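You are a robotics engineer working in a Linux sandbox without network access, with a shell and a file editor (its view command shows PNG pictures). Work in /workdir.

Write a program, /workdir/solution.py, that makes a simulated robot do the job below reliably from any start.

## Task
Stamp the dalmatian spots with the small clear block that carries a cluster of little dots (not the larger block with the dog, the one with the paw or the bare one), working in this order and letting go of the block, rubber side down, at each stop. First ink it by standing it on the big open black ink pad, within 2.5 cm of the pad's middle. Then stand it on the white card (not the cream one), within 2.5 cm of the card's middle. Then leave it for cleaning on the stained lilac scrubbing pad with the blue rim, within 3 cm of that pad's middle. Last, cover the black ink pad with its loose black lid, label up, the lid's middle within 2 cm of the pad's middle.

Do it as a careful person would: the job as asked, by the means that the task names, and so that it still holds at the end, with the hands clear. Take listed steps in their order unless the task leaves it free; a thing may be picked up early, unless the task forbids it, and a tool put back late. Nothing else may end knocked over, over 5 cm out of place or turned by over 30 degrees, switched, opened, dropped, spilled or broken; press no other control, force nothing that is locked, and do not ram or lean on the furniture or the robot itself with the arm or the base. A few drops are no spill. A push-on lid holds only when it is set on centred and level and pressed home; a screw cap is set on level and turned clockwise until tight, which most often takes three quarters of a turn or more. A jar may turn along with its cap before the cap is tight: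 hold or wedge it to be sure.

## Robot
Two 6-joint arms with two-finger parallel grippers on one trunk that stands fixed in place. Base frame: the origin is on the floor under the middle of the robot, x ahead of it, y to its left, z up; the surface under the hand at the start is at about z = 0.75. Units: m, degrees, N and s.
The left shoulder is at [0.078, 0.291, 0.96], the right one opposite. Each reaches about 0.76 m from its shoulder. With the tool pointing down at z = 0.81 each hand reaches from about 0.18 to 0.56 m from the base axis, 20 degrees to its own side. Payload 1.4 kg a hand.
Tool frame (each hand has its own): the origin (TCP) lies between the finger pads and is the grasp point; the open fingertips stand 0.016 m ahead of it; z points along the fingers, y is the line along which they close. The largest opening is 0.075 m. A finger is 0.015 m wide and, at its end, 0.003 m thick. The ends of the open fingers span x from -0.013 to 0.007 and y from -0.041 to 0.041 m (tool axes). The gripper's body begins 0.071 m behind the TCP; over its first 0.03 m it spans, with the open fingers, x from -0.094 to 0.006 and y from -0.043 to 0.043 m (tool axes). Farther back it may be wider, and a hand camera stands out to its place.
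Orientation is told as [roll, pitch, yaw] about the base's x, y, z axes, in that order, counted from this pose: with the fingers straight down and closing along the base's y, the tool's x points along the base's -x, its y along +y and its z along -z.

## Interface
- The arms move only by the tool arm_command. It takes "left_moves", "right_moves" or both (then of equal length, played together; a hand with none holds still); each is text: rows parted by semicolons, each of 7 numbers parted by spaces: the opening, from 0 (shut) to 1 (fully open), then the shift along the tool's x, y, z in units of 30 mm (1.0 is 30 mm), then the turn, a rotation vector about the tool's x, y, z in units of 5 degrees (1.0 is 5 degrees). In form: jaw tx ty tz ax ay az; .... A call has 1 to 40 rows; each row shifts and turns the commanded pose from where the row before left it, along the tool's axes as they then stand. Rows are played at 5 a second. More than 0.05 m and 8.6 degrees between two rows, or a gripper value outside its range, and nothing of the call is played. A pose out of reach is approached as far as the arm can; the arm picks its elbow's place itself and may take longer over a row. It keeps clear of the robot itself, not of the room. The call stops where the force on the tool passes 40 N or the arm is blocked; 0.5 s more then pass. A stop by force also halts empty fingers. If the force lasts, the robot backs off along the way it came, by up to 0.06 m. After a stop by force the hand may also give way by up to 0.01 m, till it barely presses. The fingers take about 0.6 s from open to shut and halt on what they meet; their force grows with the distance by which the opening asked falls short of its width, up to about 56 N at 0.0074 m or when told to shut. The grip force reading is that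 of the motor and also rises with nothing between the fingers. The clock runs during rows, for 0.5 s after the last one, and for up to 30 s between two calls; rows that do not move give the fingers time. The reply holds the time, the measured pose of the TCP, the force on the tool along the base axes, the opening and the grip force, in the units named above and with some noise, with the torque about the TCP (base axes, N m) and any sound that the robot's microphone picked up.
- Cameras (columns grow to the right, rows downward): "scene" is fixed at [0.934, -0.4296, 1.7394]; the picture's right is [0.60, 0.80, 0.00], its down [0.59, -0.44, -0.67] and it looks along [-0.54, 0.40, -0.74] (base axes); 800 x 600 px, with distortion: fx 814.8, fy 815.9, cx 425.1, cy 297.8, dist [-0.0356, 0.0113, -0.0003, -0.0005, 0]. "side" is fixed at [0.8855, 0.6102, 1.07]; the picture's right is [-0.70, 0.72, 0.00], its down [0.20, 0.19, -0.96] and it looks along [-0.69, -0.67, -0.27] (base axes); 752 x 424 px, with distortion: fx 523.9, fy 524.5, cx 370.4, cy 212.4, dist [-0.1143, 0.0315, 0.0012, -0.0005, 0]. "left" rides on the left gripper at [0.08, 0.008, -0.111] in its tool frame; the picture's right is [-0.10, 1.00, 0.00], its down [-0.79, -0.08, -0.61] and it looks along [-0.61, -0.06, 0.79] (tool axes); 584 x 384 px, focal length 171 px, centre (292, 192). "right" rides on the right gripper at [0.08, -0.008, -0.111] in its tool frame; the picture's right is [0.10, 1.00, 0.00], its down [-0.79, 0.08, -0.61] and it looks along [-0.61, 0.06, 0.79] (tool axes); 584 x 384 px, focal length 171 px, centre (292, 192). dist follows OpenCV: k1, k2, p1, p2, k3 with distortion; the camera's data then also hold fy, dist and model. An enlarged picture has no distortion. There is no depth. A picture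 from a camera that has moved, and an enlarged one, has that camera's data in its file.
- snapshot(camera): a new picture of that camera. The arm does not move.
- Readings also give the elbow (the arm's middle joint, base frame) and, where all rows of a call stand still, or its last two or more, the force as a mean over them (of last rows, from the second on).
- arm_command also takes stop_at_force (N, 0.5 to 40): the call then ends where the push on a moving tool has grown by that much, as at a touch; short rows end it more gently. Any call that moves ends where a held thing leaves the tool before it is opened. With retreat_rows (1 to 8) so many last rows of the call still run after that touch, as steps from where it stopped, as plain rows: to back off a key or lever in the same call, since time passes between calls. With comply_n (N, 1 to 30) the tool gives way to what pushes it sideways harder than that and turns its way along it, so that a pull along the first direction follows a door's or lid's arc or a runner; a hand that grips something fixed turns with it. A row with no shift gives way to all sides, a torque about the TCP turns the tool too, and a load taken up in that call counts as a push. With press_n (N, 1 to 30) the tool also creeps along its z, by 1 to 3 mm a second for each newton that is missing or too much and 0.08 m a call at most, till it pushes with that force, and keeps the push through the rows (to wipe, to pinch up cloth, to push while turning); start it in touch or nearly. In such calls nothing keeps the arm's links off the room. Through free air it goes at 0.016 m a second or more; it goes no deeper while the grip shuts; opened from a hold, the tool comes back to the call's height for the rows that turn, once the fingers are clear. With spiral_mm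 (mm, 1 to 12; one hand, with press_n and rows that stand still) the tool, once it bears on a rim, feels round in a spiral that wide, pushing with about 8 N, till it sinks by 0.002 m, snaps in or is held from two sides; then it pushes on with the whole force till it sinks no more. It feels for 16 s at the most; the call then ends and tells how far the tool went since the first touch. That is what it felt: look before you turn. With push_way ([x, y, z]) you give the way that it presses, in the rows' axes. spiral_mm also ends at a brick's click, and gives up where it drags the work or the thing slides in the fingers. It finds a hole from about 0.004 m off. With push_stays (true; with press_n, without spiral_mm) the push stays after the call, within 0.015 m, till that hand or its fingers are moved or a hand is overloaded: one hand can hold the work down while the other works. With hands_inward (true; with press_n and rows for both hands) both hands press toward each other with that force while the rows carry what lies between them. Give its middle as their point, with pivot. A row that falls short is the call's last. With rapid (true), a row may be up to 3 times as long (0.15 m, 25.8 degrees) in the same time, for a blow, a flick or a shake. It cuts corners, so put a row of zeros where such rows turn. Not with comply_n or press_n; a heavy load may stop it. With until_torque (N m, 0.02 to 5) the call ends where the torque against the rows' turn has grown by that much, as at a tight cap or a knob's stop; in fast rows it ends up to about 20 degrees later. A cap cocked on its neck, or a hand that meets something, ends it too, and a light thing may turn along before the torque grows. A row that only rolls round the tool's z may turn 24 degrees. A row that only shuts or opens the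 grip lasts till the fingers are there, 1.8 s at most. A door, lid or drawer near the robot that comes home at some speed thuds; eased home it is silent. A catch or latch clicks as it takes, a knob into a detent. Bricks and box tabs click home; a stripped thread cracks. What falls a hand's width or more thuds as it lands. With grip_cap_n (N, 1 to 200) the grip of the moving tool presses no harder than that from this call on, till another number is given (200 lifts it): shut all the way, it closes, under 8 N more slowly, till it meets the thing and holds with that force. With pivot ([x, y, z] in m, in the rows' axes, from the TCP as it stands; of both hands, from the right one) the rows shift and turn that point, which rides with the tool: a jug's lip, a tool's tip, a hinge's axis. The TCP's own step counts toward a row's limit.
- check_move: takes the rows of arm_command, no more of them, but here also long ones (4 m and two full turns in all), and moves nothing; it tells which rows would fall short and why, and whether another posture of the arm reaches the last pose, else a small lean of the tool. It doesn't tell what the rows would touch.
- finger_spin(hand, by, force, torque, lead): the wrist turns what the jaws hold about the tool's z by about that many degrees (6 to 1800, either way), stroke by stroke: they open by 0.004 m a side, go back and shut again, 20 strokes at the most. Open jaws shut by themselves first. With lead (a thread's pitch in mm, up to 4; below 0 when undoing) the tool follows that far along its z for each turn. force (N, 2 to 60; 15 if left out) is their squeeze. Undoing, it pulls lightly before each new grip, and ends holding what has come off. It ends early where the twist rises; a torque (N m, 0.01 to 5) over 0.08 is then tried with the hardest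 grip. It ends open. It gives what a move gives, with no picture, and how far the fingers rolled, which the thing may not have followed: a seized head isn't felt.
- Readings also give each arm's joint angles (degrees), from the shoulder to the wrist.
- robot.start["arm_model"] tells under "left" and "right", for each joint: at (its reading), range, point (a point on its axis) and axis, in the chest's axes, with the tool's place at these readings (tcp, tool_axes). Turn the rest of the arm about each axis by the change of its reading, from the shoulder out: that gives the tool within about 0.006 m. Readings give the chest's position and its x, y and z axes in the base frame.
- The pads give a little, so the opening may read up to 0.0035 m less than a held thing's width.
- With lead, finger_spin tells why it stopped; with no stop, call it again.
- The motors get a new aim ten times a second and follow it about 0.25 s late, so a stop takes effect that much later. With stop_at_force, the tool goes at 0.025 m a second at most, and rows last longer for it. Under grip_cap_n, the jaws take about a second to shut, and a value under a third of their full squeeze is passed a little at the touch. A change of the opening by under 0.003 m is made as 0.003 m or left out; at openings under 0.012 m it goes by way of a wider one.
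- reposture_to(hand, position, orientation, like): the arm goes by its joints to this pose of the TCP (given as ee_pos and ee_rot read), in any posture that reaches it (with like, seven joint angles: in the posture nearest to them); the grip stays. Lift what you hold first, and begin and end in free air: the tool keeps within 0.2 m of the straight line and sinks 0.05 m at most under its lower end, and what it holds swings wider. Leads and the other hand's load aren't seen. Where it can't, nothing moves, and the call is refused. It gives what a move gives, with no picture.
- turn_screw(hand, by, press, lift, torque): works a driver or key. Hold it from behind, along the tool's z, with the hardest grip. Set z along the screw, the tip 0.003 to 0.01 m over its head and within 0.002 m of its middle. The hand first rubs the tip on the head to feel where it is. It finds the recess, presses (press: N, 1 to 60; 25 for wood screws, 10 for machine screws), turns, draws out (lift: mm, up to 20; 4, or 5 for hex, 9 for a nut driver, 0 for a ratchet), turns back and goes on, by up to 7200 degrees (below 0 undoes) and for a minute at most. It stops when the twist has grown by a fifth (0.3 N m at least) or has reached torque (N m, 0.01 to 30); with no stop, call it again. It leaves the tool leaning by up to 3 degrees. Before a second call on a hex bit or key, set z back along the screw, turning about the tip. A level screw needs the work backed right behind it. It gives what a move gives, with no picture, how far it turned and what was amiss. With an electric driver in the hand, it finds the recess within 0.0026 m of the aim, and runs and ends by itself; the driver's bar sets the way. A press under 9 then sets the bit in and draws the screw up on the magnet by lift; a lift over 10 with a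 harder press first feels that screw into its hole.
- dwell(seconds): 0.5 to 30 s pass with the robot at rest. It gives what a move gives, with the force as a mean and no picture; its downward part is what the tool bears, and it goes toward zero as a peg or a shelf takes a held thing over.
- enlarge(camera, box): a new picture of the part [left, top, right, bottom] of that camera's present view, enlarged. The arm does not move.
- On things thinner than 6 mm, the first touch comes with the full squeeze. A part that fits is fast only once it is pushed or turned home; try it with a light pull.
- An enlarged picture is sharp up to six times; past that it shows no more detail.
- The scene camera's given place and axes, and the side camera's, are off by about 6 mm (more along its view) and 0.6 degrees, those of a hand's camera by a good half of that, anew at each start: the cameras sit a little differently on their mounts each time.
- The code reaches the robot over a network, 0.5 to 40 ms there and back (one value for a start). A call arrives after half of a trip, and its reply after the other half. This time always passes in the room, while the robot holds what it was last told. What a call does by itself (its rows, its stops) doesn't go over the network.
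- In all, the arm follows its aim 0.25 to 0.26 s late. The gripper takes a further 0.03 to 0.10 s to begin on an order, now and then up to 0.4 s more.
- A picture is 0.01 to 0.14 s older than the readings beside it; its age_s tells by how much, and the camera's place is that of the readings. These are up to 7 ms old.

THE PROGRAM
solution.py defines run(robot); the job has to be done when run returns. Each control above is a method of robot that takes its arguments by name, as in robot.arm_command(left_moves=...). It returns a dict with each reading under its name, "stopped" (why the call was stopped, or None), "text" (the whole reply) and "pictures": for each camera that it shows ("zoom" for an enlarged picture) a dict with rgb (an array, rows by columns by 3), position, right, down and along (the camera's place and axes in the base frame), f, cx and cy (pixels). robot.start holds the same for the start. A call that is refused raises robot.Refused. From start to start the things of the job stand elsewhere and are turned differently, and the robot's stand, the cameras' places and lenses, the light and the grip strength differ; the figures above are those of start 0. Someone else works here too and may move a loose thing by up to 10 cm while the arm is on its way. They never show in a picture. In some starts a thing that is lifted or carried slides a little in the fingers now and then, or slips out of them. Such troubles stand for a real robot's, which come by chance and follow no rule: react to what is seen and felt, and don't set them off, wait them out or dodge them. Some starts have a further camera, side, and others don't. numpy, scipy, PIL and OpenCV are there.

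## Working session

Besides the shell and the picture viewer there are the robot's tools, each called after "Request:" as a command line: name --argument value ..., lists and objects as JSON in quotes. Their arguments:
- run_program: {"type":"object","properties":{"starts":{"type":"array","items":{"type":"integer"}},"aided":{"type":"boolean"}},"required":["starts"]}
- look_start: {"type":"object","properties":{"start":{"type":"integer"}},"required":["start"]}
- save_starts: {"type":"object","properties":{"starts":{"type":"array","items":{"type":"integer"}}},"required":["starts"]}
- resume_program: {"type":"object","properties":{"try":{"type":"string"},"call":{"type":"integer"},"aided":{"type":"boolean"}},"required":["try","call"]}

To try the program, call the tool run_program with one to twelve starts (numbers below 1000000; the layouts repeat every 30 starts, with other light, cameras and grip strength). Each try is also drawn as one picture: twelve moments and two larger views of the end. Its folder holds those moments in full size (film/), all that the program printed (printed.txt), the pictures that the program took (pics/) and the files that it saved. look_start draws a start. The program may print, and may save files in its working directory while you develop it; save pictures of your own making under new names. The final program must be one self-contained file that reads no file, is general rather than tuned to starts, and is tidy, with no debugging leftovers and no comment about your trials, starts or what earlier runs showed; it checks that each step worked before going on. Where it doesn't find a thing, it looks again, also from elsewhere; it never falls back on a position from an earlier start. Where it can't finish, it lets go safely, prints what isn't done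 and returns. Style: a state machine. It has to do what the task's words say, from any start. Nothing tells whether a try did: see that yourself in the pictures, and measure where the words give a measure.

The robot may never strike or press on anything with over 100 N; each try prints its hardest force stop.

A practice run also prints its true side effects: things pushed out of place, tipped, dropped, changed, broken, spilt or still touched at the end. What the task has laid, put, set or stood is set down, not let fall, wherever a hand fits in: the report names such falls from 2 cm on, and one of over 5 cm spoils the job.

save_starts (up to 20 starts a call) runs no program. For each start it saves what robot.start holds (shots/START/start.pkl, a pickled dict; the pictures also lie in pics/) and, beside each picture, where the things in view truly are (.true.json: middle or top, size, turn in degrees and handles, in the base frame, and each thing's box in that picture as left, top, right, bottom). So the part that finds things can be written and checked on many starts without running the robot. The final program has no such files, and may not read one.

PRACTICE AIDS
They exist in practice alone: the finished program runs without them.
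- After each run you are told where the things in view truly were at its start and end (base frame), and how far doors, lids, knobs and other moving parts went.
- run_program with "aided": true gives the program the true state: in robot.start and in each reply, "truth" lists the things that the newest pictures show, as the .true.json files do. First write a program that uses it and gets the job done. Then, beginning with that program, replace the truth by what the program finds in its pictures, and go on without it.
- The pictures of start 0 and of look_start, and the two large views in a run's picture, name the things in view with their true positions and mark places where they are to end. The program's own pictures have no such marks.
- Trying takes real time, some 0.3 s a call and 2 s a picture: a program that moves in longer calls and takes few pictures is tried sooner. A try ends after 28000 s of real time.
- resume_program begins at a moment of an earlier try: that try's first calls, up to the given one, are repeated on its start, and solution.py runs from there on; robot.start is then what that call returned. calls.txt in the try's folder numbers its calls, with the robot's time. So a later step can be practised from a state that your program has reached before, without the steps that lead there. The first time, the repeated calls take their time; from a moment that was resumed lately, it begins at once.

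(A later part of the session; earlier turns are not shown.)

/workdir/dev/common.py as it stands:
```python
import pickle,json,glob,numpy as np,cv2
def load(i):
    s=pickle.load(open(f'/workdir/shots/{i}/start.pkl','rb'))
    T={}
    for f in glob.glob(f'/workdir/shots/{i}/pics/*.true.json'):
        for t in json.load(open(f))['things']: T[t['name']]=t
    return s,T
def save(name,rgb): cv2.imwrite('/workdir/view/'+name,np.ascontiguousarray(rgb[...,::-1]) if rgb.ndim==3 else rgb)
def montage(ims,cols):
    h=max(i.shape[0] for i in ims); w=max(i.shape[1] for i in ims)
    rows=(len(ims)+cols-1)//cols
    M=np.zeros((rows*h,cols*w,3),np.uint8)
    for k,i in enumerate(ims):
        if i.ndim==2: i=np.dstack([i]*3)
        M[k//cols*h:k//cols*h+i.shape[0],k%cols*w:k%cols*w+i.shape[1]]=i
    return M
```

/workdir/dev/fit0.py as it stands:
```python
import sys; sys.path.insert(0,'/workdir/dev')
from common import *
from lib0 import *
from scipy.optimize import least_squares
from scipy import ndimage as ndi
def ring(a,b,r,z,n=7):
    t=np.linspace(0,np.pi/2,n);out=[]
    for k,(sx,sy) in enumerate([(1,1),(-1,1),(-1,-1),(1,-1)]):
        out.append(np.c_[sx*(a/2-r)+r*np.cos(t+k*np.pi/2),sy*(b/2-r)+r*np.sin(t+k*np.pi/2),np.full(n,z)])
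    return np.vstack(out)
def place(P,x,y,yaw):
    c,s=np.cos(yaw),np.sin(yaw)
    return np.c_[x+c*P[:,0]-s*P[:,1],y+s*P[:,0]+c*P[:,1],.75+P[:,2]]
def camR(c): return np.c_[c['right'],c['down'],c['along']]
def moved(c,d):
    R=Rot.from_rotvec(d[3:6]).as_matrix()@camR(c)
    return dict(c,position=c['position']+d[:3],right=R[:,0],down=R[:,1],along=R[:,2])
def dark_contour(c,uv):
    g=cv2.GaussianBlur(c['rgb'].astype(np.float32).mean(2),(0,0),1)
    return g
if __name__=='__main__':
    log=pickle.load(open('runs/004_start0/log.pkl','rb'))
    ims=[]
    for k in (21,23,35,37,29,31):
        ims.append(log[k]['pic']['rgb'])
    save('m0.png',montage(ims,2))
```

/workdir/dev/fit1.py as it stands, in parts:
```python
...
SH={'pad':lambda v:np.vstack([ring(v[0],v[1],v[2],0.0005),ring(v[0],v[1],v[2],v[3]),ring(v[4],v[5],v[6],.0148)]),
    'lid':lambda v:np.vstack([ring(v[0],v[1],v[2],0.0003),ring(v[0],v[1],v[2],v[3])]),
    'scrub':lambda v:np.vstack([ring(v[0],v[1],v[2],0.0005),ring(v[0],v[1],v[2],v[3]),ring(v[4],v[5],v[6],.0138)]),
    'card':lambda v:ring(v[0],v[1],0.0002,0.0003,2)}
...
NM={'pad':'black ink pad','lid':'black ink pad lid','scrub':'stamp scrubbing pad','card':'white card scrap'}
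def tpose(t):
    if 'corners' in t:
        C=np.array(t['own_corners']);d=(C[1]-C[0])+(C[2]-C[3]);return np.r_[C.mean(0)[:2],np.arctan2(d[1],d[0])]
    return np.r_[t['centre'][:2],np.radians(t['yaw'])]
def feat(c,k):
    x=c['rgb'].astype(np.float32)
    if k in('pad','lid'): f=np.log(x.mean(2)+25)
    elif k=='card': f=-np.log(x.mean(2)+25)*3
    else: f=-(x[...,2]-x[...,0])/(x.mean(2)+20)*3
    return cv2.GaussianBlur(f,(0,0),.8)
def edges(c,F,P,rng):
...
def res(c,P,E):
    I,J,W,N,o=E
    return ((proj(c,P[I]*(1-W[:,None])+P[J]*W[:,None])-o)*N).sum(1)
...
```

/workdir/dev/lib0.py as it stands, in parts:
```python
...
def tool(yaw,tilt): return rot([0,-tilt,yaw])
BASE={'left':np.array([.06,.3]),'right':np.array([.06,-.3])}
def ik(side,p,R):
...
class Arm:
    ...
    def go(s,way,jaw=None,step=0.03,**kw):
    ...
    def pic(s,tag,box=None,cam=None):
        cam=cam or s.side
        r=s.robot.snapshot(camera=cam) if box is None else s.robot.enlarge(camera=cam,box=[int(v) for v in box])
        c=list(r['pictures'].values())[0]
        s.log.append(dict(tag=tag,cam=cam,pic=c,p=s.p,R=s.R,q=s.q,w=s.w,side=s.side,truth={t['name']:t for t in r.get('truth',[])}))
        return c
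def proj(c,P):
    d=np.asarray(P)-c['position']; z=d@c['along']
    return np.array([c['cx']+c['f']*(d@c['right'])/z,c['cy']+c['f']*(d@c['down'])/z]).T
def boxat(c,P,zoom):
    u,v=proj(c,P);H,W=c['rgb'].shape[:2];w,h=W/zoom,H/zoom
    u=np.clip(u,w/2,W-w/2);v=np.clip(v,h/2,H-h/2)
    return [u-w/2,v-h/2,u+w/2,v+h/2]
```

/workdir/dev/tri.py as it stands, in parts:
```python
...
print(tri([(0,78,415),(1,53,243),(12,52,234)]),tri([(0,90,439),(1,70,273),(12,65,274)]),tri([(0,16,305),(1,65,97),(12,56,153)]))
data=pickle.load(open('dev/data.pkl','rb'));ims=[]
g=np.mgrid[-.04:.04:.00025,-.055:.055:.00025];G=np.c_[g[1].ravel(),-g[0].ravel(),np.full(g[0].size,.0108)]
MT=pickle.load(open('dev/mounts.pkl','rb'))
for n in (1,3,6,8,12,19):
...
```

View /workdir/start0/pics/000_scene.png

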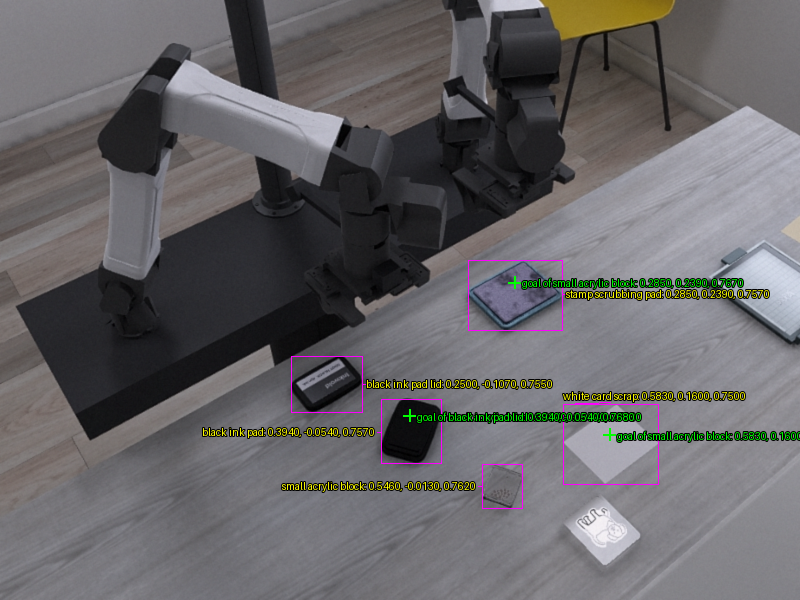

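```bash
cd /workdir && cat dev/fit4.py dev/exp2.py; python - <<'E'
import sys; sys.path.insert(0,'dev')
from common import *
s,T=load(0)
print(s.keys()); print({k:v for k,v in s['pictures']['scene'].items() if k!='rgb'}); print({k:v for k,v in s['pictures']['left'].items() if k!='rgb'}); print(s['arm_model']['left'])
for k,t in T.items(): print(k,t.get('centre'),t.get('size'),t.get('yaw'))
E
```

```text
import sys; sys.path.insert(0,"/workdir/dev")
from fit1 import *
out=[e for e in pickle.load(open('dev/errs.pkl','rb')) if e['tag']!='zoom' and len(e['ne'])>=2 and e['n'] not in (10,14)]
def jac(side,p,R):
    W=p-0.044*R[:,0]-0.1663*R[:,2];b=np.r_[BASE[side],.96]
    v=W[:2]-b[:2];u=np.r_[v/np.hypot(*v),0];n=np.array([-u[1],u[0],0]);q=np.radians(ik(side,p,R)[1])
    S=b+.02*u;E=S+.264*(u*np.sin(q[1])+np.array([0,0,1])*np.cos(q[1]));d=R[:,2]-(R[:,2]@n)*n;d/=np.linalg.norm(d)
    ax=[(b,np.array([0,0,1.])),(S,n),(E,n),(W-.074*d,n),(W,np.cross(d,n)),(W,R[:,2])]
    J=np.array([np.r_[np.cross(a,p-o),a] for o,a in ax]).T
    tau=np.array([sum(m*np.cross(c-o,[0,0,-9.8])@a for m,c in [(1.2,(S+E)/2),(1.0,(E+W-.074*d)/2),(.6,W-.03*d),(.7,W+.07*R[:,2])][[0,0,1,2,3,3][i]:]) for i,(o,a) in enumerate(ax)])
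    return J,tau
G={}
for e in out:
    e['y']=np.r_[e['pt']-e['p'],Rot.from_matrix(e['Rt']@e['R'].T).as_rotvec()];e['J'],e['tau']=jac(e['side'],e['p'],e['R']);G.setdefault((e['n'],e['side']),[]).append(e)
for g,L in G.items():
    Y=np.array([np.r_[e['y'][:3]*1e3,np.degrees(e['R'].T@e['y'][3:])] for e in L]);print(g,len(L),Y.mean(0).round(1),Y.std(0).round(1))
sg=np.r_[[.001]*3,[.004]*3]
def run(name,cols,pri,shared=None):
    A=[];y=[];k=len(pri);ns=0 if shared is None else shared(out[0]).shape[1]
    for gi,(g,L) in enumerate(G.items()):
        for e in L:
            a=np.zeros((6,k*len(G)+ns));a[:,gi*k:gi*k+k]=cols(e)
            if ns:a[:,-ns:]=shared(e)
            A.append(a/sg[:,None]);y.append(e['y']/sg)
    A=np.vstack(A);y=np.concatenate(y);P=np.diag(np.r_[np.tile(1/np.array(pri)**2,len(G)),np.full(ns,1.)]);H=A.T@A+P;x=np.linalg.solve(H,A.T@y)
    r=(y-A@x).reshape(-1,6);Hi=np.linalg.inv(H);loo=np.array([np.linalg.solve(np.eye(6)-A[6*i:6*i+6]@Hi@A[6*i:6*i+6].T,r[i]) for i in range(len(r))])
    if name=='j+shift+tool+sag': print((x[:k*len(G)].reshape(-1,k)[:,:9]*np.r_[[57.3]*6,[1e3]*3]).round(1))
    sc=sg*np.r_[[1e3]*3,[57.3]*3];X=x[:k*len(G)].reshape(-1,k)
    print(name,'res',(r.std(0)*sc).round(2),'loo',(loo.std(0)*sc).round(2),'\n   mean',(X.mean(0)*1e3).round(0),'std',(X.std(0)*1e3).round(0),'shared',(x[k*len(G):]*1e3).round(1))
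toolc=lambda e:np.block([[e['R'],np.zeros((3,3))],[np.zeros((3,3)),e['R']]])
sag=lambda e:e['J'][:,1:5]*e['tau'][1:5]

basec=lambda e:np.block([[np.eye(3),-np.cross(np.eye(3),e['p']-np.r_[BASE[e['side']],.9]).T],[np.zeros((3,3)),np.eye(3)]])
sag=lambda e:e['J'][:,1:4]*(e['tau'][1:4]-[8,4.4,0])
run('j+shift',lambda e:np.c_[e['J'],basec(e)[:,:3]],[.025]*6+[.02]*3)
run('j+shift+sag',lambda e:np.c_[e['J'],basec(e)[:,:3]],[.025]*6+[.02]*3,sag)
run('j+shift+tool+sag',lambda e:np.c_[e['J'],basec(e)[:,:3],toolc(e)],[.025]*6+[.02]*3+[.001]*3+[.004]*3,sag)
run('j+base+tool+sag',lambda e:np.c_[e['J'],basec(e),toolc(e)],[.025]*6+[.02]*3+[.005]*3+[.001]*3+[.004]*3,sag)
run('j+base+tool+ownsag',lambda e:np.c_[e['J'],basec(e),toolc(e),sag(e)],[.025]*6+[.02]*3+[.005]*3+[.001]*3+[.004]*3+[.0005,.002,.01],sag)
def run(robot):
    log=[];s=robot.start
    T={t['name']:t for t in s['truth']}
    rng=np.random.default_rng(int(s['left_ee_pos'][0]*1e4))
    A={h:Arm(robot,h,log) for h in ('left','right')}
    N=['small acrylic block','black ink pad','black ink pad lid','stamp scrubbing pad','white card scrap']
    log.append(dict(tag='start',start=s,truth=T))
    park={'left':np.array([.3,.36,.97]),'right':np.array([.3,-.36,.97])}
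    for h in A: A[h].go([(park[h],tool(0,0))]); A[h].pic('park'); A[h].pic('fingers',[202,140,382,258])
    a=A['left']
    a.pic('scene',None,'scene')
    for z in (3,6): a.pic('block%d'%z,boxat(s['pictures']['scene'],T[N[0]]['centre'],z),'scene')
    for h,names in (('right',[2,2,1,1,0,0,1,2,0]),('left',[3,3,4,4,0,0,1,1,4])):
        a=A[h];cur=np.r_[park[h],0,0]
        def to(new):
            n=max(1,int(abs(new[3]-cur[3])/30)+1)
            return [((cur+(new-cur)*k/n)[:3],tool(*(cur+(new-cur)*k/n)[3:])) for k in range(1,n+1)]
        for k in names:
            c=np.array(T[N[k]]['centre'])
            for _ in range(300):
                new=np.r_[c+[rng.uniform(-.03,.03),rng.uniform(-.03,.03),rng.uniform(.06,.14)],rng.uniform(-120,120),rng.choice([0,0,10,20,30,40])]
                ok=True
                for t in np.linspace(.1,1,10):
                    m=cur+(new-cur)*t;R=tool(*m[3:]);mg,q=ik(h,m[:3],R)
                    ok&=mg>.004 and abs(q[3])<85 and abs(q[5])<110 and 25<q[4]<155 and (m[:3]+.08*R[:,0]-.11*R[:,2])[0]>.2 and m[0]>.23
                if ok: break
            else: continue
            a.go(to(new),step=.04);cur=new
            p=a.pic(N[k])
            if k==0: a.pic('blockzoom',boxat(p,c,3))
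            elif rng.random()<.3: a.pic('zoom',boxat(p,c,2))
        new=np.r_[park[h],0,0];a.go(to(new),step=.04)
        a.pic('park');a.pic('fingers',[202,140,382,258])
    pickle.dump(log,open('log.pkl','wb'))
dict_keys(['stopped', 'text', 't', 'left_ee_pos', 'left_ee_rot', 'left_force', 'left_moment', 'left_opening', 'left_finger_force', 'left_joint angles', 'left_elbow', 'right_ee_pos', 'right_ee_rot', 'right_force', 'right_moment', 'right_opening', 'right_finger_force', 'right_joint angles', 'right_elbow', 'chest position', 'chest axes', 'pictures', 'arm_model'])
{'position': array([ 0.934 , -0.4296,  1.7394]), 'right': array([0.6004, 0.7997, 0.    ]), 'down': array([ 0.5915, -0.4441, -0.673 ]), 'along': array([-0.5382,  0.4041, -0.7396]), 'f': 814.8, 'cx': 425.1, 'cy': 297.8, 'fy': 815.9, 'dist': array([-0.0356,  0.0113, -0.0003, -0.0005,  0.    ]), 'model': 'radial', 'age_s': 0.104}
{'position': array([0.2149, 0.1642, 1.1324]), 'right': array([ 0.0983,  0.9951, -0.0095]), 'down': array([ 0.7877, -0.0721,  0.6117]), 'along': array([ 0.608 , -0.0677, -0.791 ]), 'f': 171.1, 'cx': 292.0, 'cy': 192.0, 'age_s': 0.038}
{'at': [27.11, 9.76, 0.0, 84.17, 85.83, 89.53, 27.06], 'range': [[-148.0, 173.0], [-88.0, 118.0], [0.0, 0.0], [2.0, 175.0], [-88.0, 88.0], [2.0, 178.0], [-118.0, 118.0]], 'point': [[0.06, 0.3, -0.0409], [0.0778, 0.2909, 0.0], [0.0778, 0.2909, 0.0], [0.1176, 0.2705, 0.2602], [0.3389, 0.1572, 0.3032], [0.3743, 0.1391, 0.2294], [0.3391, 0.1568, 0.1939]], 'axis': [[0.0, 0.0, -1.0], [0.4557, 0.8902, 0.0], [0.0, 0.0, 0.0], [0.4557, 0.8902, 0.0], [0.4557, 0.8902, 0.0], [0.8901, -0.4557, 0.0042], [0.0, 0.0092, 1.0]], 'slides': [False, False, False, False, False, False, False], 'tcp': [0.2951, 0.1556, 0.0629], 'tool_axes': [[-1.0, 0.0008, 0.0], [0.0008, 1.0, -0.0092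], [0.0, -0.0092, -1.0]]}
small acrylic block [0.546, -0.013, 0.762] [0.042, 0.048, 0.017] 31.0
black ink pad [0.394, -0.054, 0.757] [0.1, 0.069, 0.015] -55.0
white card scrap [0.583, 0.16, 0.75] None None
stamp scrubbing pad [0.285, 0.239, 0.757] [0.128, 0.104, 0.014] 89.0
black ink pad lid [0.25, -0.107, 0.755] [0.097, 0.066, 0.011] -90.0
```

```bash
cd /workdir && python - <<'E'
import sys; sys.path.insert(0,'dev')
from fit1 import *
ims=[]
xs=np.arange(.1,.9,.003);ys=np.arange(.8,-.5,-.003)
X,Y=np.meshgrid(xs[::-1],ys,indexing='ij')
for i in range(20):
    s,T=load(i);c=s['pictures']['scene']
    uv=proj(c,np.c_[X.ravel(),Y.ravel(),np.full(X.size,.755)]).reshape(*X.shape,2).astype(np.float32)
    ims.append(cv2.remap(c['rgb'],uv,None,cv2.INTER_LINEAR))
save('m0.png',montage(ims,4))
for n in (10,14):
    log=pickle.load(open(f'runs/005_start{n}/log.pkl','rb'))
    for l in log[1:16]:
        print(n,l['tag'],l['side'],l['p'].round(3),l['truth'].get('black ink pad',{}).get('centre'),l['truth'].get('black ink pad',{}).get('yaw'))
E
head -30 runs/005_start10/calls.txt | cut -c1-150
```

```text
10 park left [0.3   0.36  0.973] [0.366, -0.047, 0.757] 177.0
10 fingers left [0.3   0.36  0.973] [0.366, -0.047, 0.757] 177.0
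10 park right [ 0.296 -0.36   0.97 ] [0.366, -0.047, 0.757] 177.0
10 fingers right [ 0.296 -0.36   0.97 ] [0.366, -0.047, 0.757] 177.0
10 scene left [0.3   0.36  0.973] [0.366, -0.047, 0.757] 177.0
10 block3 left [0.3   0.36  0.973] [0.366, -0.047, 0.757] 177.0
10 block6 left [0.3   0.36  0.973] [0.366, -0.047, 0.757] 177.0
10 black ink pad lid right [ 0.323 -0.128  0.848] [0.366, -0.047, 0.757] 177.0
10 black ink pad lid right [ 0.35  -0.173  0.829] [0.366, -0.047, 0.757] 177.0
10 black ink pad right [ 0.381 -0.027  0.868] [0.366, -0.047, 0.757] 177.0
10 black ink pad right [ 0.386 -0.055  0.854] [0.366, -0.047, 0.757] 177.0
10 zoom right [ 0.386 -0.055  0.854] [0.366, -0.047, 0.757] 177.0
10 small acrylic block right [0.496 0.025 0.834] [0.366, -0.047, 0.757] 177.0
10 blockzoom right [0.496 0.025 0.834] [0.366, -0.047, 0.757] 177.0
10 small acrylic block right [0.476 0.046 0.85 ] [0.366, -0.047, 0.757] 177.0
14 park left [0.298 0.361 0.968] [0.4, -0.091, 0.757] -40.0
14 fingers left [0.298 0.361 0.968] [0.4, -0.091, 0.757] -40.0
14 park right [ 0.302 -0.361  0.968] [0.4, -0.091, 0.757] -40.0
14 fingers right [ 0.302 -0.361  0.968] [0.4, -0.091, 0.757] -40.0
14 scene left [0.298 0.361 0.968] [0.4, -0.091, 0.757] -40.0
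14 block3 left [0.298 0.361 0.968] [0.4, -0.091, 0.757] -40.0
14 block6 left [0.298 0.361 0.968] [0.4, -0.091, 0.757] -40.0
14 black ink pad lid right [ 0.335 -0.321  0.868] [0.4, -0.091, 0.757] -40.0
14 zoom right [ 0.335 -0.321  0.868] [0.4, -0.091, 0.757] -40.0
14 black ink pad lid right [ 0.318 -0.308  0.877] [0.4, -0.091, 0.757] -40.0
14 black ink pad right [ 0.374 -0.1    0.84 ] [0.4, -0.091, 0.757] -40.0
14 black ink pad right [ 0.387 -0.114  0.813] [0.345, -0.015, 0.757] -39.0
14 small acrylic block right [ 0.516 -0.051  0.885] [0.345, -0.015, 0.757] -39.0
14 blockzoom right [ 0.516 -0.051  0.885] [0.345, -0.015, 0.757] -39.0
14 small acrylic block right [ 0.503 -0.018  0.904] [0.345, -0.015, 0.757] -39.0
1 2.0 s arm_command
2 2.0 s snapshot
3 2.0 s enlarge
4 4.8 s arm_command
5 4.8 s snapshot
6 4.8 s enlarge
7 4.8 s snapshot
8 4.9 s enlarge
9 4.9 s enlarge
10 7.0 s arm_command
11 7.0 s snapshot
12 10.7 s arm_command
13 10.8 s snapshot
14 12.1 s arm_command
15 12.1 s snapshot
16 13.4 s arm_command
17 13.5 s snapshot
18 13.5 s enlarge
19 18.0 s arm_command
20 18.1 s snapshot
21 18.1 s enlarge
22 19.0 s arm_command
23 19.1 s snapshot
24 19.1 s enlarge
25 22.0 s arm_command
26 22.0 s snapshot
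27 22.1 s enlarge
28 23.2 s arm_command
29 23.2 s snapshot
30 25.0 s arm_command
```

View /workdir/view/m0.png

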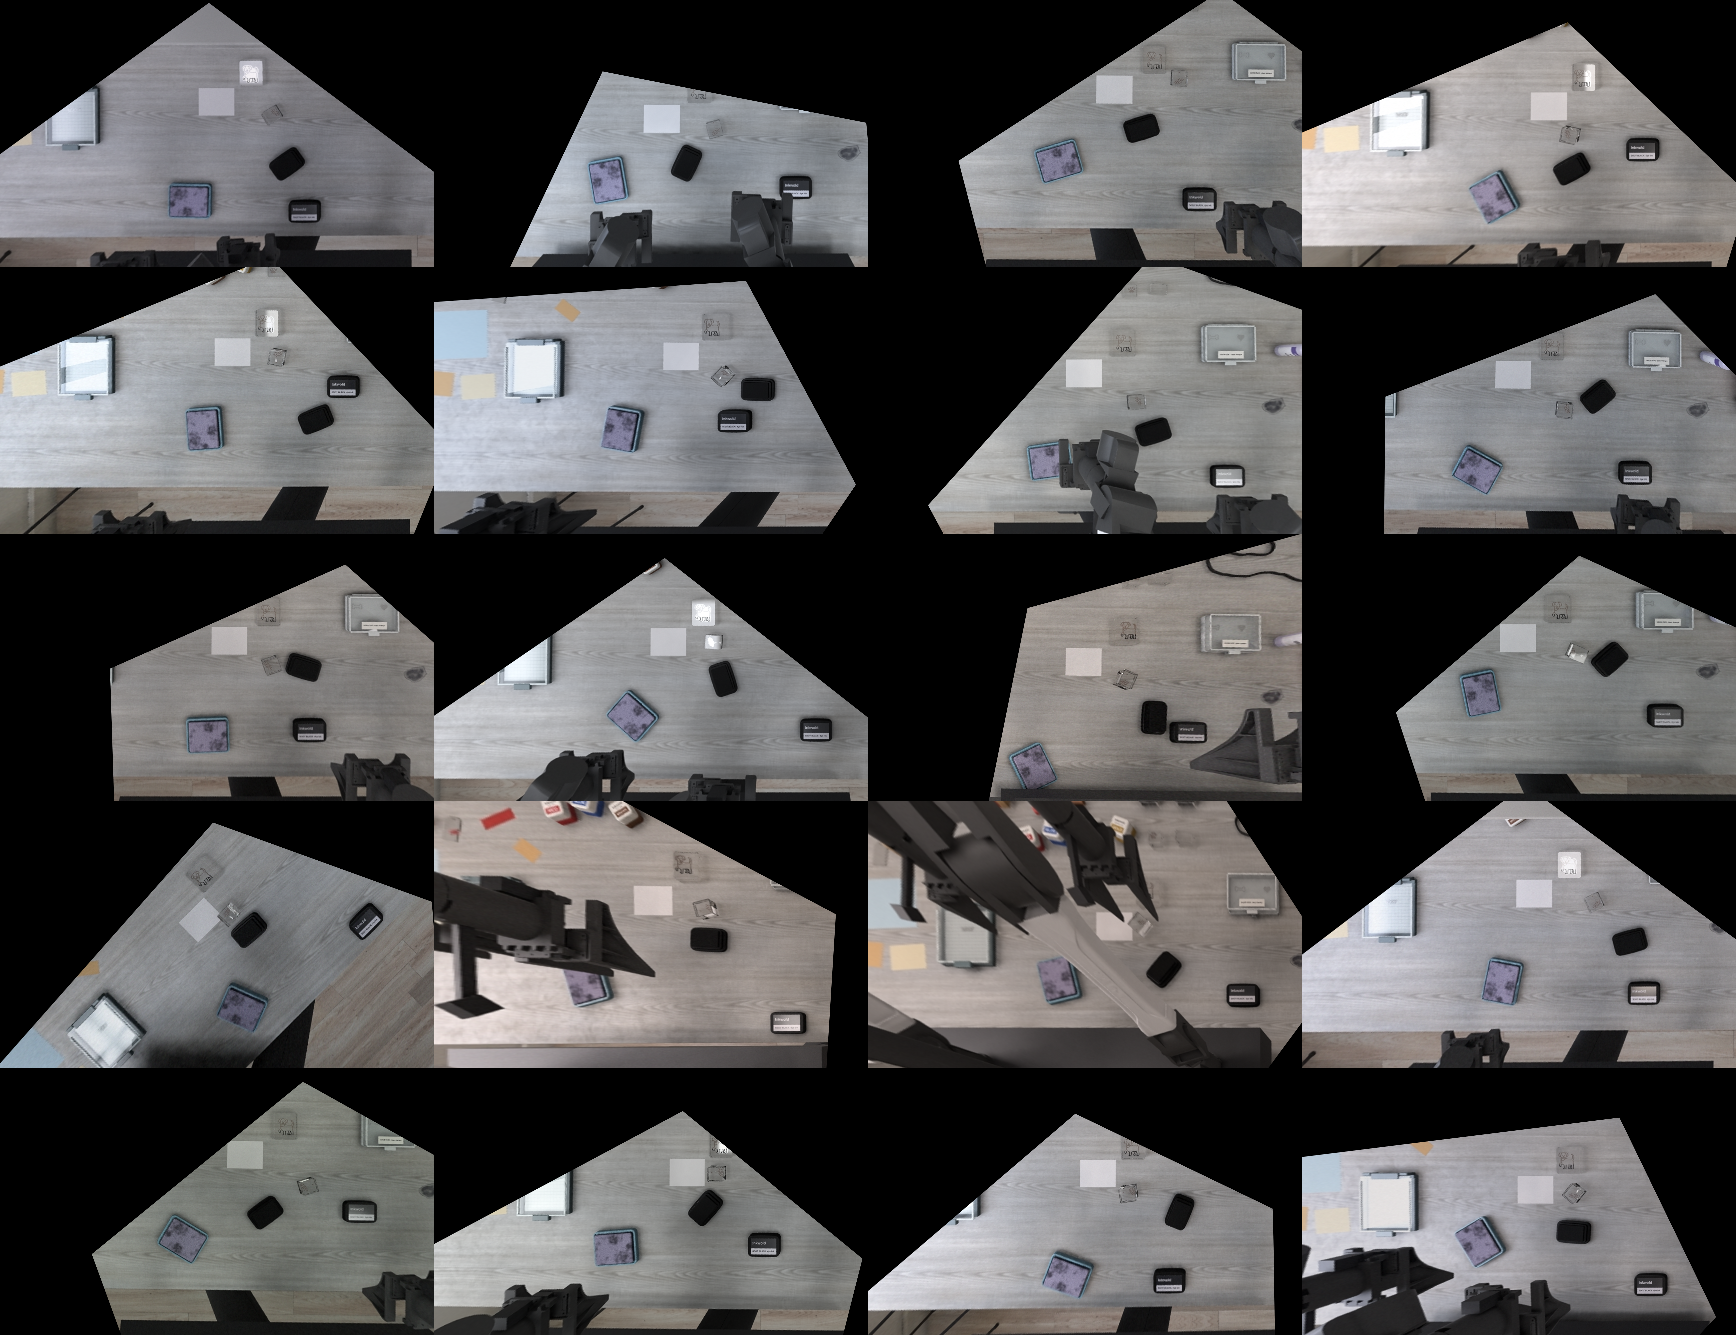

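```bash
cd /workdir && df -h . | tail -1; ls runs/005_start1/pics | head -8; cat > dev/fit5.py <<'E'
import sys; sys.path.insert(0,"/workdir/dev")
from fit1 import *
out=[e for e in pickle.load(open('dev/errs.pkl','rb')) if e['tag']!='zoom' and len(e['ne'])>=2 and e['n'] not in (10,14)]
def jac(side,p,R):
    W=p-0.044*R[:,0]-0.1663*R[:,2];b=np.r_[BASE[side],.96]
    v=W[:2]-b[:2];u=np.r_[v/np.hypot(*v),0];n=np.array([-u[1],u[0],0]);q=np.radians(ik(side,p,R)[1])
    S=b+.02*u;E=S+.264*(u*np.sin(q[1])+np.array([0,0,1])*np.cos(q[1]));d=R[:,2]-(R[:,2]@n)*n;d/=np.linalg.norm(d)
    ax=[(b,np.array([0,0,1.])),(S,n),(E,n),(W-.074*d,n),(W,np.cross(d,n)),(W,R[:,2])]
    J=np.array([np.r_[np.cross(a,p-o),a] for o,a in ax]).T
    G=W+.04*R[:,2]
    lev=np.array([np.cross(G-o,[0,0,-1])@a for o,a in ax])
    return J,lev
G={}
for e in out:
    e['y']=np.r_[e['pt']-e['p'],Rot.from_matrix(e['Rt']@e['R'].T).as_rotvec()];e['J'],e['lev']=jac(e['side'],e['p'],e['R']);G.setdefault((e['n'],e['side']),[]).append(e)
print(len(out),np.mean([e['lev'] for e in out],0),np.std([e['lev'] for e in out],0))
sg=np.r_[[.001]*3,[.004]*3]
def run(name,cols,pri,shared):
    A=[];y=[];k=len(pri);ns=shared(out[0]).shape[1]
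    for gi,(g,L) in enumerate(G.items()):
        for e in L:
            a=np.zeros((6,k*len(G)+ns));a[:,gi*k:gi*k+k]=cols(e);a[:,-ns:]=shared(e)
            A.append(a/sg[:,None]);y.append(e['y']/sg)
    A=np.vstack(A);y=np.concatenate(y);P=np.diag(np.r_[np.tile(1/np.array(pri)**2,len(G)),np.full(ns,1.)]);H=A.T@A+P;x=np.linalg.solve(H,A.T@y)
    r=(y-A@x).reshape(-1,6);Hi=np.linalg.inv(H);loo=np.array([np.linalg.solve(np.eye(6)-A[6*i:6*i+6]@Hi@A[6*i:6*i+6].T,r[i]) for i in range(len(r))])
    sc=sg*np.r_[[1e3]*3,[57.3]*3];X=x[:k*len(G)].reshape(-1,k)
    print(name,'res',(r.std(0)*sc).round(2),'loo',(loo.std(0)*sc).round(2),'\n   mean',(X.mean(0)*1e3).round(0),'std',(X.std(0)*1e3).round(0),'shared',(x[k*len(G):]*1e3).round(1),np.sqrt(np.diag(Hi))[-ns:].round(3))
    return X
basec=lambda e:np.block([[np.eye(3),-np.cross(np.eye(3),e['p']-np.r_[BASE[e['side']],.9]).T],[np.zeros((3,3)),np.eye(3)]])
sag=lambda e:e['J'][:,1:5]*e['lev'][1:5]
pr=[.012,.012,.012,.04,.04,.04,.012,.006,.006]
X=run('a',lambda e:np.c_[e['J'],basec(e)[:,:3]],pr,lambda e:np.c_[sag(e),e['J'][:,1:4],basec(e)[:,:3]])
X=run('b',lambda e:np.c_[e['J'],basec(e)[:,:3]],pr,lambda e:sag(e))
print(np.corrcoef(X.T).round(1));print((X*1e3).round(0))
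X=run('c',lambda e:np.c_[e['J'],basec(e)],pr+[.005]*3,lambda e:sag(e))
X=run('d',lambda e:np.c_[e['J'],basec(e),sag(e)],pr+[.005]*3+[.02,.02,.06,.06],lambda e:sag(e))
log=pickle.load(open('runs/005_start1/log.pkl','rb'))
ims=[l['pic']['rgb'] for l in log[1:] if l['tag']=='black ink pad lid'][:2]+[l['pic']['rgb'] for l in log[1:] if l['tag']=='small acrylic block'][:2]
save('m0.png',cv2.resize(montage(ims,2),None,fx=1.5,fy=1.5))
E
python dev/fit5.py
```

```text
/dev/vda        252G  2.1G   80G   3% /
000_left.json
000_left.png
000_right.json
000_right.png
000_scene.json
000_scene.png
000_side.json
000_side.png
101 [0.     0.3939 0.2656 0.0232 0.0008 0.    ] [0.     0.1083 0.0263 0.0263 0.0087 0.    ]
a res [1.01 1.35 1.3  0.46 0.35 0.2 ] loo [1.32 1.63 1.59 0.53 0.4  0.22] 
   mean [ 2. -0.  0.  0. -4. -8.  0.  0. -0.] std [ 7.  6.  7. 36. 21. 38.  8.  3.  3.] shared [  56.5 -102.1  163.3 -153.9  -37.2   36.7    9.     3.4    0.6   -5.8] [0.004 0.019 0.021 0.041 0.004 0.006 0.012 0.003 0.002 0.002]
b res [1.   1.45 1.29 0.46 0.36 0.2 ] loo [1.36 1.76 1.6  0.53 0.42 0.22] 
   mean [  1. -21.   9.   5.  -4.  -9.   2.   1.  -4.] std [ 8.  6.  7. 36. 21. 38.  8.  3.  2.] shared [  32.    -1.2   97.2 -177.4] [0.003 0.013 0.018 0.041]
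[[ 1.  -0.4 -0.1 -0.  -0.7  0.1 -0.1 -0.1 -0.6]
 [-0.4  1.  -0.5  0.4 -0.2 -0.2  0.4  0.4  0.5]
 [-0.1 -0.5  1.  -0.4  0.4 -0.3 -0.1 -0.2  0.3]
 [-0.   0.4 -0.4  1.  -0.1  0.   1.   0.1 -0.4]
 [-0.7 -0.2  0.4 -0.1  1.   0.3 -0.  -0.6  0.2]
 [ 0.1 -0.2 -0.3  0.   0.3  1.  -0.  -0.8 -0.3]
 [-0.1  0.4 -0.1  1.  -0.  -0.   1.   0.1 -0.3]
 [-0.1  0.4 -0.2  0.1 -0.6 -0.8  0.1  1.   0.3]
 [-0.6  0.5  0.3 -0.4  0.2 -0.3 -0.3  0.3  1. ]]
[[ 16. -25.   7.  61. -49. -22.  14.   4.  -8.]
 [  2. -16.   5.  -8. -21.  32.  -2.   1.  -1.]
 [-13. -14.   1.  41.  -4. -60.   7.   7.  -3.]
 [ -5. -24.   7.  47.  32.  82.  10.  -5.  -7.]
 [  9. -31.  13. -37.  -3.  -6.  -8.  -1.  -6.]
 [  0.  -8.   4.  45. -10. -27.  10.   1.  -1.]
 [ -3. -28.  24. -33.  17. -39.  -2.   0.  -2.]
 [ -3. -22.  10. -16.  17.  27.  -1.  -2.  -3.]
 [  2. -25.   8.  12.  -2. -14.   4.  -1.  -5.]
 [  1. -22.   5. -55. -19. -15. -13.   3.  -2.]
 [ 15. -22.   6.   1. -20.  -5.  -0.  -1.  -6.]
 [ -5. -21.  25.   3.  10. -55.   7.   2.   0.]]
c res [1.01 1.36 1.37 0.37 0.32 0.18] loo [1.4  1.72 1.85 0.45 0.4  0.22] 
   mean [  3. -18.  10.  16.  -6.  -6.   3.   1.  -4.   2.  -6.   2.] std [ 9.  7.  6. 35. 24. 36.  7.  3.  2.  4.  4.  3.] shared [  23.3  -27.   119.1 -112. ] [0.003 0.014 0.02  0.043]
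d res [1.01 1.34 1.32 0.37 0.29 0.18] loo [1.44 1.72 1.84 0.45 0.38 0.22] 
   mean [  3. -18.   9.  15.  -6.  -6.   3.   1.  -3.   2.  -6.   1.   0.  -0.   0.  -0.] std [ 9.  7.  5. 36. 24. 36.  7.  3.  2.  4.  3.  3. 15. 11. 42. 39.] shared [  22.   -20.6  125.4 -118.8] [0.007 0.015 0.027 0.047]
```

View /workdir/view/m0.png

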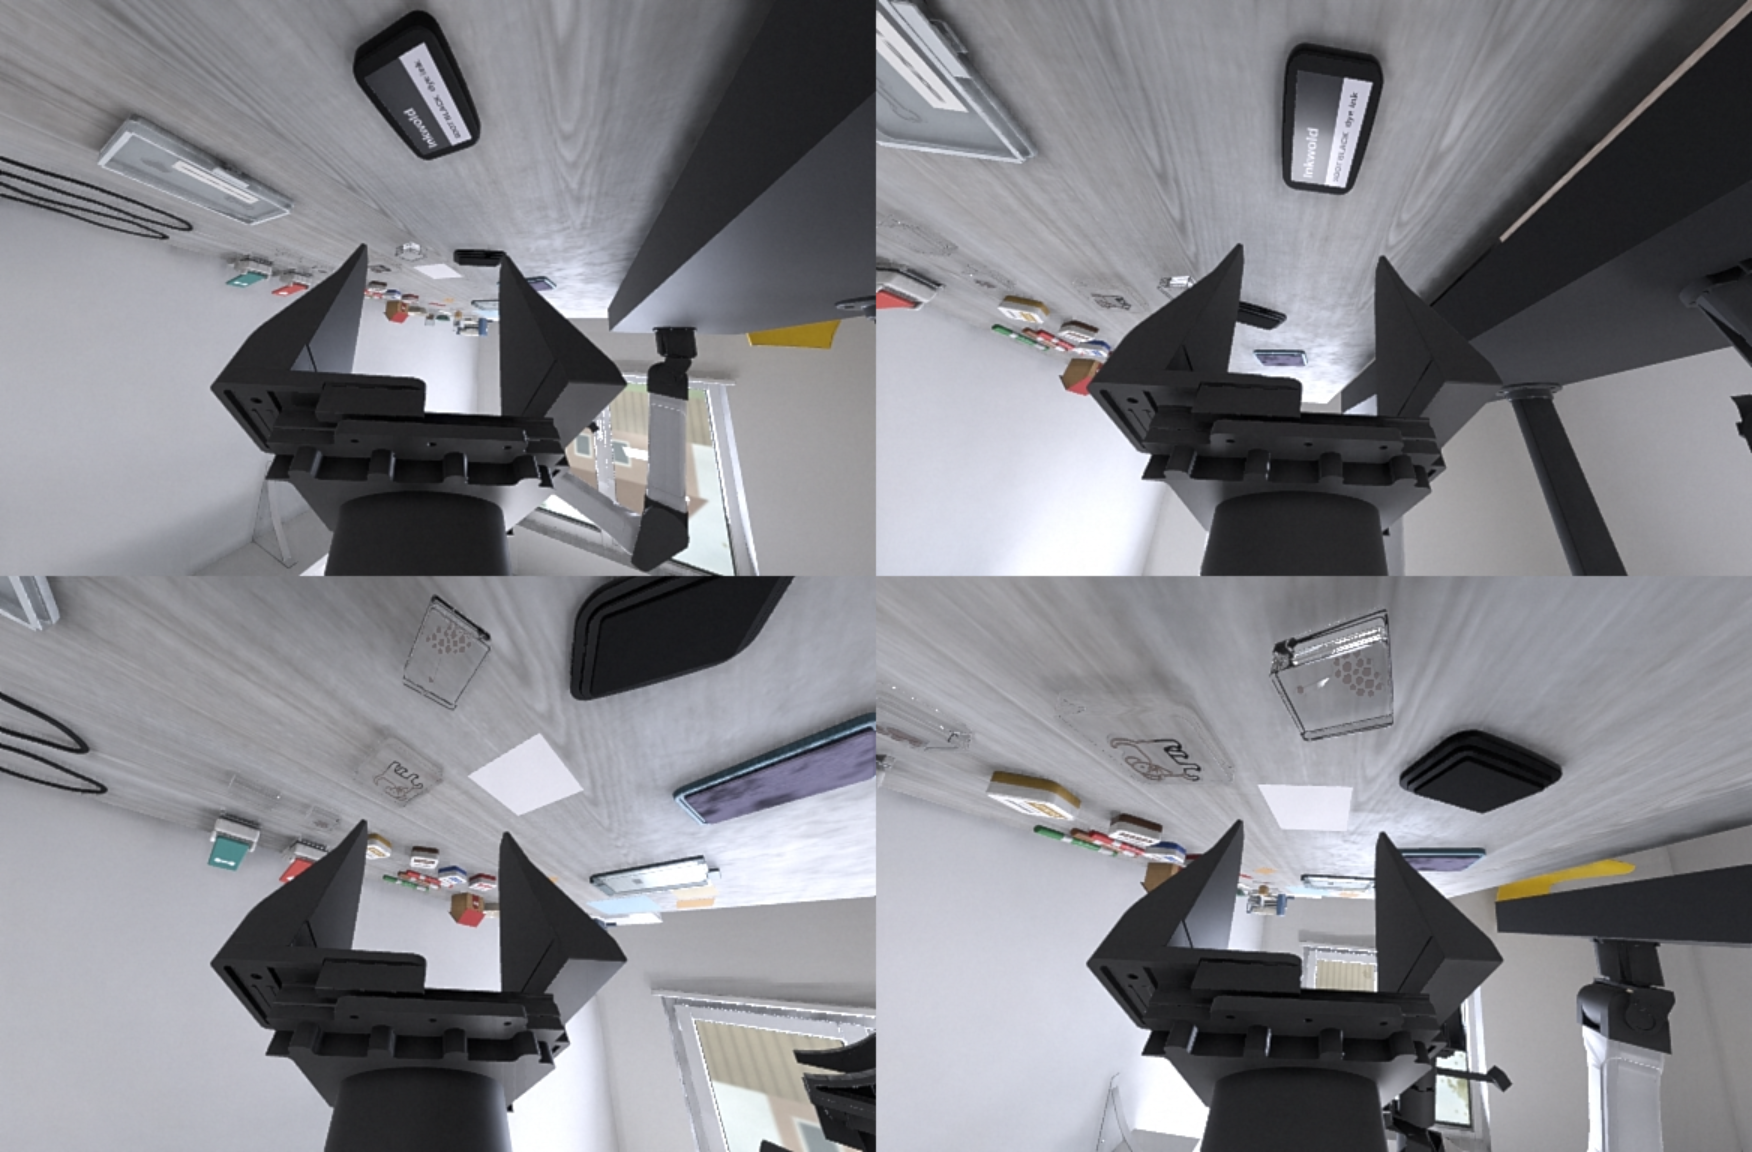

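```bash
cd /workdir && cat > dev/fit6.py <<'E'
import sys; sys.path.insert(0,"/workdir/dev")
from fit1 import *
import fit1
data=pickle.load(open('dev/data.pkl','rb'))
MT=pickle.load(open('dev/mounts.pkl','rb'))
def ring2(a,b,r,z,bx=0,by=0):
    t=np.linspace(0,np.pi/2,5)
    q=np.vstack([[[a/2,0],[a/2,(b/2-r)/2]],np.c_[a/2-r+r*np.cos(t),b/2-r+r*np.sin(t)],[[(a/2-r)*2/3,b/2],[(a/2-r)/3,b/2]]])
    q=np.vstack([q,[[0,b/2]],q[::-1][:-1]*[-1,1]]);q=np.vstack([q,-q])
    q=q-np.c_[bx*(q[:,1]/(b/2))**2*q[:,0]/(a/2),by*(q[:,0]/(a/2))**2*q[:,1]/(b/2)]
    return np.c_[q,np.full(len(q),z)]
SH.update(pad=lambda v:np.vstack([ring2(*v[:3],0.0005,*v[3:5]),ring2(*v[:3],v[5],*v[3:5]),ring2(*v[6:9],.0148),ring2(v[9],v[10],v[11],v[12],*v[3:5])]),
 lid=lambda v:np.vstack([ring2(*v[:3],0.0003,*v[3:5]),ring2(*v[:3],v[5],*v[3:5])]))
V={'pad':np.array([.1,.069,.012,.001,.003,.005,.0733,.0442,.0035,.088,.058,.009,.0095]),'lid':np.array([.097,.066,.012,.001,.003,.010]),'scrub':np.array([.1267,.1032,.0124,.0086,.107,.077,.006]),'card':np.array([.1083,.0845])}
cases=[]
for n in (1,3,6,8,12,19):
    log=pickle.load(open(f'runs/005_start{n}/log.pkl','rb'));T=log[0]['truth'];objs={k:tpose(T[m]) for k,m in NM.items()}
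    for l in log[1:]:
        if l['tag'] not in('black ink pad','black ink pad lid'): continue
        x=[x for x in data if x['n']==n and np.allclose(x['q'],l['q']) and x['side']==l['side']]
        if not x: continue
        m=MT[n,l['side']];c=moved(moved(l['pic'],np.r_[l['R']@m[:3],l['R']@m[3:]]),x[0]['d'])
        ob={k:o for k,o in objs.items() if np.linalg.norm(np.r_[o[:2],.75]-c['position'])<.33 and proj(c,np.r_[o[:2],.75])[1]<140}
        if len(ob)>=2: cases.append((c,ob,{k:feat(c,k) for k in ob}))
print(len(cases))
D=np.zeros((len(cases),6));O=[{k:np.zeros(3) for k in ob} for c,ob,F in cases]
for it in range(4):
    E=[{k:edges(moved(c,D[i]),F[k],place(SH[k](V[k]),*ob[k]),3) for k in ob} for i,(c,ob,F) in enumerate(cases)]
    def f(x):
        W=dict(V,pad=x[:13],lid=x[13:19]);D=x[19:].reshape(-1,6);S={k:SH[k](W[k]) for k in W}
        r=[res(moved(c,D[i]),place(S[k],*ob[k]),E[i][k]) for i,(c,ob,F) in enumerate(cases) for k in ob if E[i][k] is not None and len(E[i][k][0])>5]
        return np.r_[np.concatenate(r),(D/[.002,.002,.002,.008,.008,.008]).ravel(),(x[:19]-np.r_[V['pad'],V['lid']])/.001]
    r=least_squares(f,np.r_[V['pad'],V['lid'],D.ravel()],loss='cauchy',f_scale=.5,x_scale=.001,max_nfev=6);V['pad'],V['lid'],D=r.x[:13],r.x[13:19],r.x[19:].reshape(-1,6)
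    print(np.median(abs(r.fun)),(V['pad']*1e3).round(1),(V['lid']*1e3).round(1))
E
time python dev/fit6.py; python - <<'E'
import sys; sys.path.insert(0,'/workdir/dev')
from fit1 import *
for i in range(30):
    s,T=load(i)
    print(i,*[f"{k} {tpose(T[n])[0]:.3f} {tpose(T[n])[1]:.3f} {np.degrees(tpose(T[n])[2]):4.0f}" if n in T else k+' -' for k,n in dict(NM,block='small acrylic block').items()],sep=' | ')
E
```

```text
25
0.2141032602664847 [100.1  68.7  12.1   1.    2.4   5.1  73.5  45.    3.4  88.   58.1   9.    9.8] [96.8 66.  11.7  0.4  2.5 10. ]
0.18615510671990027 [99.9 68.3 12.1  0.8  2.2  5.3 73.7 44.9  3.4 88.2 57.8  9.   9.5] [96.1 66.2 11.5  0.1  2.1  9.8]
0.12625588838600252 [99.5 67.9 12.3  0.7  2.2  5.4 73.4 44.3  3.6 88.2 57.8  9.   9.5] [96.  66.  11.6  0.1  2.1  9.7]
0.11995097574342675 [99.3 67.7 12.3  0.6  2.2  5.6 73.3 44.   3.6 88.2 57.8  9.   9.5] [96.  66.  11.7  0.1  2.1  9.7]
0 | pad 0.394 -0.054  -55 | lid 0.250 -0.107  -90 | scrub 0.285 0.239   89 | card 0.583 0.161  -90 | block 0.546 -0.013   31
1 | pad 0.402 0.035  -25 | lid 0.330 -0.291  -90 | scrub 0.352 0.267   10 | card 0.533 0.111  -90 | block 0.505 -0.048  -75
2 | pad 0.519 -0.019  107 | lid 0.310 -0.191  -90 | scrub 0.422 0.226  -74 | card 0.633 0.060  -90 | block 0.669 -0.127  -93
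3 | pad 0.397 -0.011  119 | lid 0.454 -0.223  -90 | scrub 0.317 0.215 -152 | card 0.583 0.060  -90 | block 0.502 -0.011  168
4 | pad 0.429 -0.143  112 | lid 0.529 -0.227  -90 | scrub 0.403 0.190 -176 | card 0.633 0.111  -90 | block 0.620 -0.031   79
5 | pad 0.534 -0.177   89 | lid 0.439 -0.109  -90 | scrub 0.414 0.229  -10 | card 0.633 0.060  -90 | block 0.576 -0.078   47
6 | pad 0.407 -0.043  -73 | lid 0.275 -0.260  -90 | scrub 0.324 0.265  -83 | card 0.583 0.161  -90 | block 0.497 0.010    5
7 | pad 0.521 -0.096  -51 | lid 0.293 -0.210  -90 | scrub 0.298 0.266   62 | card 0.583 0.161  -90 | block 0.483 0.007   -5
8 | pad 0.504 -0.112 -107 | lid 0.316 -0.129  -90 | scrub 0.303 0.177  -88 | card 0.583 0.111  -90 | block 0.515 -0.013 -162
9 | pad 0.472 -0.057   18 | lid 0.320 -0.337  -90 | scrub 0.362 0.214 -132 | card 0.583 0.111  -90 | block 0.585 -0.032  175
10 | pad 0.366 -0.047  177 | lid 0.323 -0.147  -90 | scrub 0.212 0.315   26 | card 0.533 0.161  -90 | block 0.478 0.048 -113
11 | pad 0.520 -0.110  -48 | lid 0.352 -0.272  -90 | scrub 0.420 0.276   11 | card 0.583 0.161  -90 | block 0.543 -0.006  157
12 | pad 0.518 0.060  -49 | lid 0.546 -0.291  -45 | scrub 0.288 0.079   66 | card 0.546 0.208  -45 | block 0.571 0.115  136
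13 | pad 0.468 -0.050  -93 | lid 0.227 -0.274  -90 | scrub 0.347 0.290 -165 | card 0.583 0.111  -90 | block 0.551 -0.052   15
14 | pad 0.400 -0.091  -40 | lid 0.322 -0.330  -90 | scrub 0.367 0.219 -166 | card 0.533 0.060  -90 | block 0.527 -0.028   50
15 | pad 0.488 -0.180  105 | lid 0.334 -0.222  -90 | scrub 0.372 0.202  169 | card 0.633 0.111  -90 | block 0.609 -0.075  -65
16 | pad 0.459 -0.001  -53 | lid 0.466 -0.285  -90 | scrub 0.377 0.248   60 | card 0.633 0.060  -90 | block 0.543 -0.123 -162
17 | pad 0.477 0.001  -41 | lid 0.368 -0.178  -90 | scrub 0.359 0.272  -86 | card 0.583 0.060  -90 | block 0.584 -0.038   -1
18 | pad 0.466 -0.139  157 | lid 0.257 -0.109  -90 | scrub 0.279 0.197   69 | card 0.583 0.111  -90 | block 0.530 0.012    9
19 | pad 0.405 -0.008  -94 | lid 0.245 -0.242  -90 | scrub 0.376 0.272   31 | card 0.533 0.111  -90 | block 0.524 -0.017 -129
20 | pad 0.432 -0.120 -167 | lid 0.302 -0.008  -90 | scrub 0.403 0.228   44 | card 0.583 0.161  -90 | block 0.567 0.050  -55
21 | pad 0.427 -0.075  132 | lid 0.255 -0.113  -90 | scrub 0.329 0.294   85 | card 0.583 0.111  -90 | block 0.567 -0.084  121
22 | pad 0.484 -0.053  159 | lid 0.373 -0.063  -90 | scrub 0.378 0.294  -21 | card 0.633 0.161  -90 | block 0.597 0.017  -34
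23 | pad 0.424 -0.026   60 | lid 0.233 -0.160  -90 | scrub 0.396 0.201  -85 | card 0.583 0.111  -90 | block 0.590 -0.081  -66
24 | pad 0.412 0.084   17 | lid 0.350 -0.151  -90 | scrub 0.304 0.340  -92 | card 0.533 0.161  -90 | block 0.516 0.000 -156
25 | pad 0.492 -0.106   94 | lid 0.450 -0.276  -90 | scrub 0.374 0.266 -107 | card 0.633 0.111  -90 | block 0.620 -0.008  -12
26 | pad 0.554 -0.070   12 | lid 0.232 -0.154  -90 | scrub 0.419 0.234   98 | card 0.583 0.161  -90 | block 0.495 0.048 -134
27 | pad 0.412 0.102    2 | lid 0.307 -0.239  -90 | scrub 0.309 0.286 -155 | card 0.583 0.161  -90 | block 0.569 -0.011   38
28 | pad 0.449 -0.054   46 | lid 0.468 -0.192  -90 | scrub 0.411 0.251  -20 | card 0.633 0.111  -90 | block 0.570 -0.068   24
29 | pad 0.303 -0.014   27 | lid 0.324 -0.373  -90 | scrub 0.253 0.178  157 | card 0.533 0.060  -90 | block 0.487 -0.135  -25
real	0m10.322s
user	0m12.299s
sys	0m0.252s
```

```bash
cd /workdir && cat dev/lib0.py > solution.py && cat >> solution.py <<'E'
def run(robot):
    log=[];s=robot.start
    A={h:Arm(robot,h,log) for h in ('left','right')}
    A['left'].go([([.3,.36,.97],tool(0,0))])
    a=A['right']
    a.go([([.33,-.274,.9],tool(0,0))])
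    def chk(p,R,jaw=1):
        rows=a.rows([(np.array([.33,p[1],.9]),R),(np.array([p[0],p[1],.9]),R),(np.array(p),R)],jaw,step=.1,ang=25)
        return robot.check_move(right_moves='; '.join(rows))['text']
    seen=set()
    for y in (-.274,-.15):
      for yaw,tilt,jaw in [(90,0,1),(-90,0,1),(90,0,.5),(90,30,1),(90,-20,1),(0,0,1),(0,-25,0),(45,0,1)]:
        for x in np.arange(.30,.16,-.005):
            t=chk([x,y,.769],tool(yaw,tilt),jaw)
            if 'every row is in reach' not in t: break
        print(y,yaw,tilt,jaw,'first bad x %.3f'%x,t[:230].replace('\n',' '))
    a.go([([.33,-.274,.9],tool(90,0)),([.30,-.274,.80],tool(90,0))])
    for cam in ('scene','side'):
        c=a.pic('x',None,cam); a.pic('z',boxat(c,a.p+[-.04,0,.06],3),cam)
    a.pic('h')
    pickle.dump(log,open('log.pkl','wb'))
E
```

```text
(no output)
```

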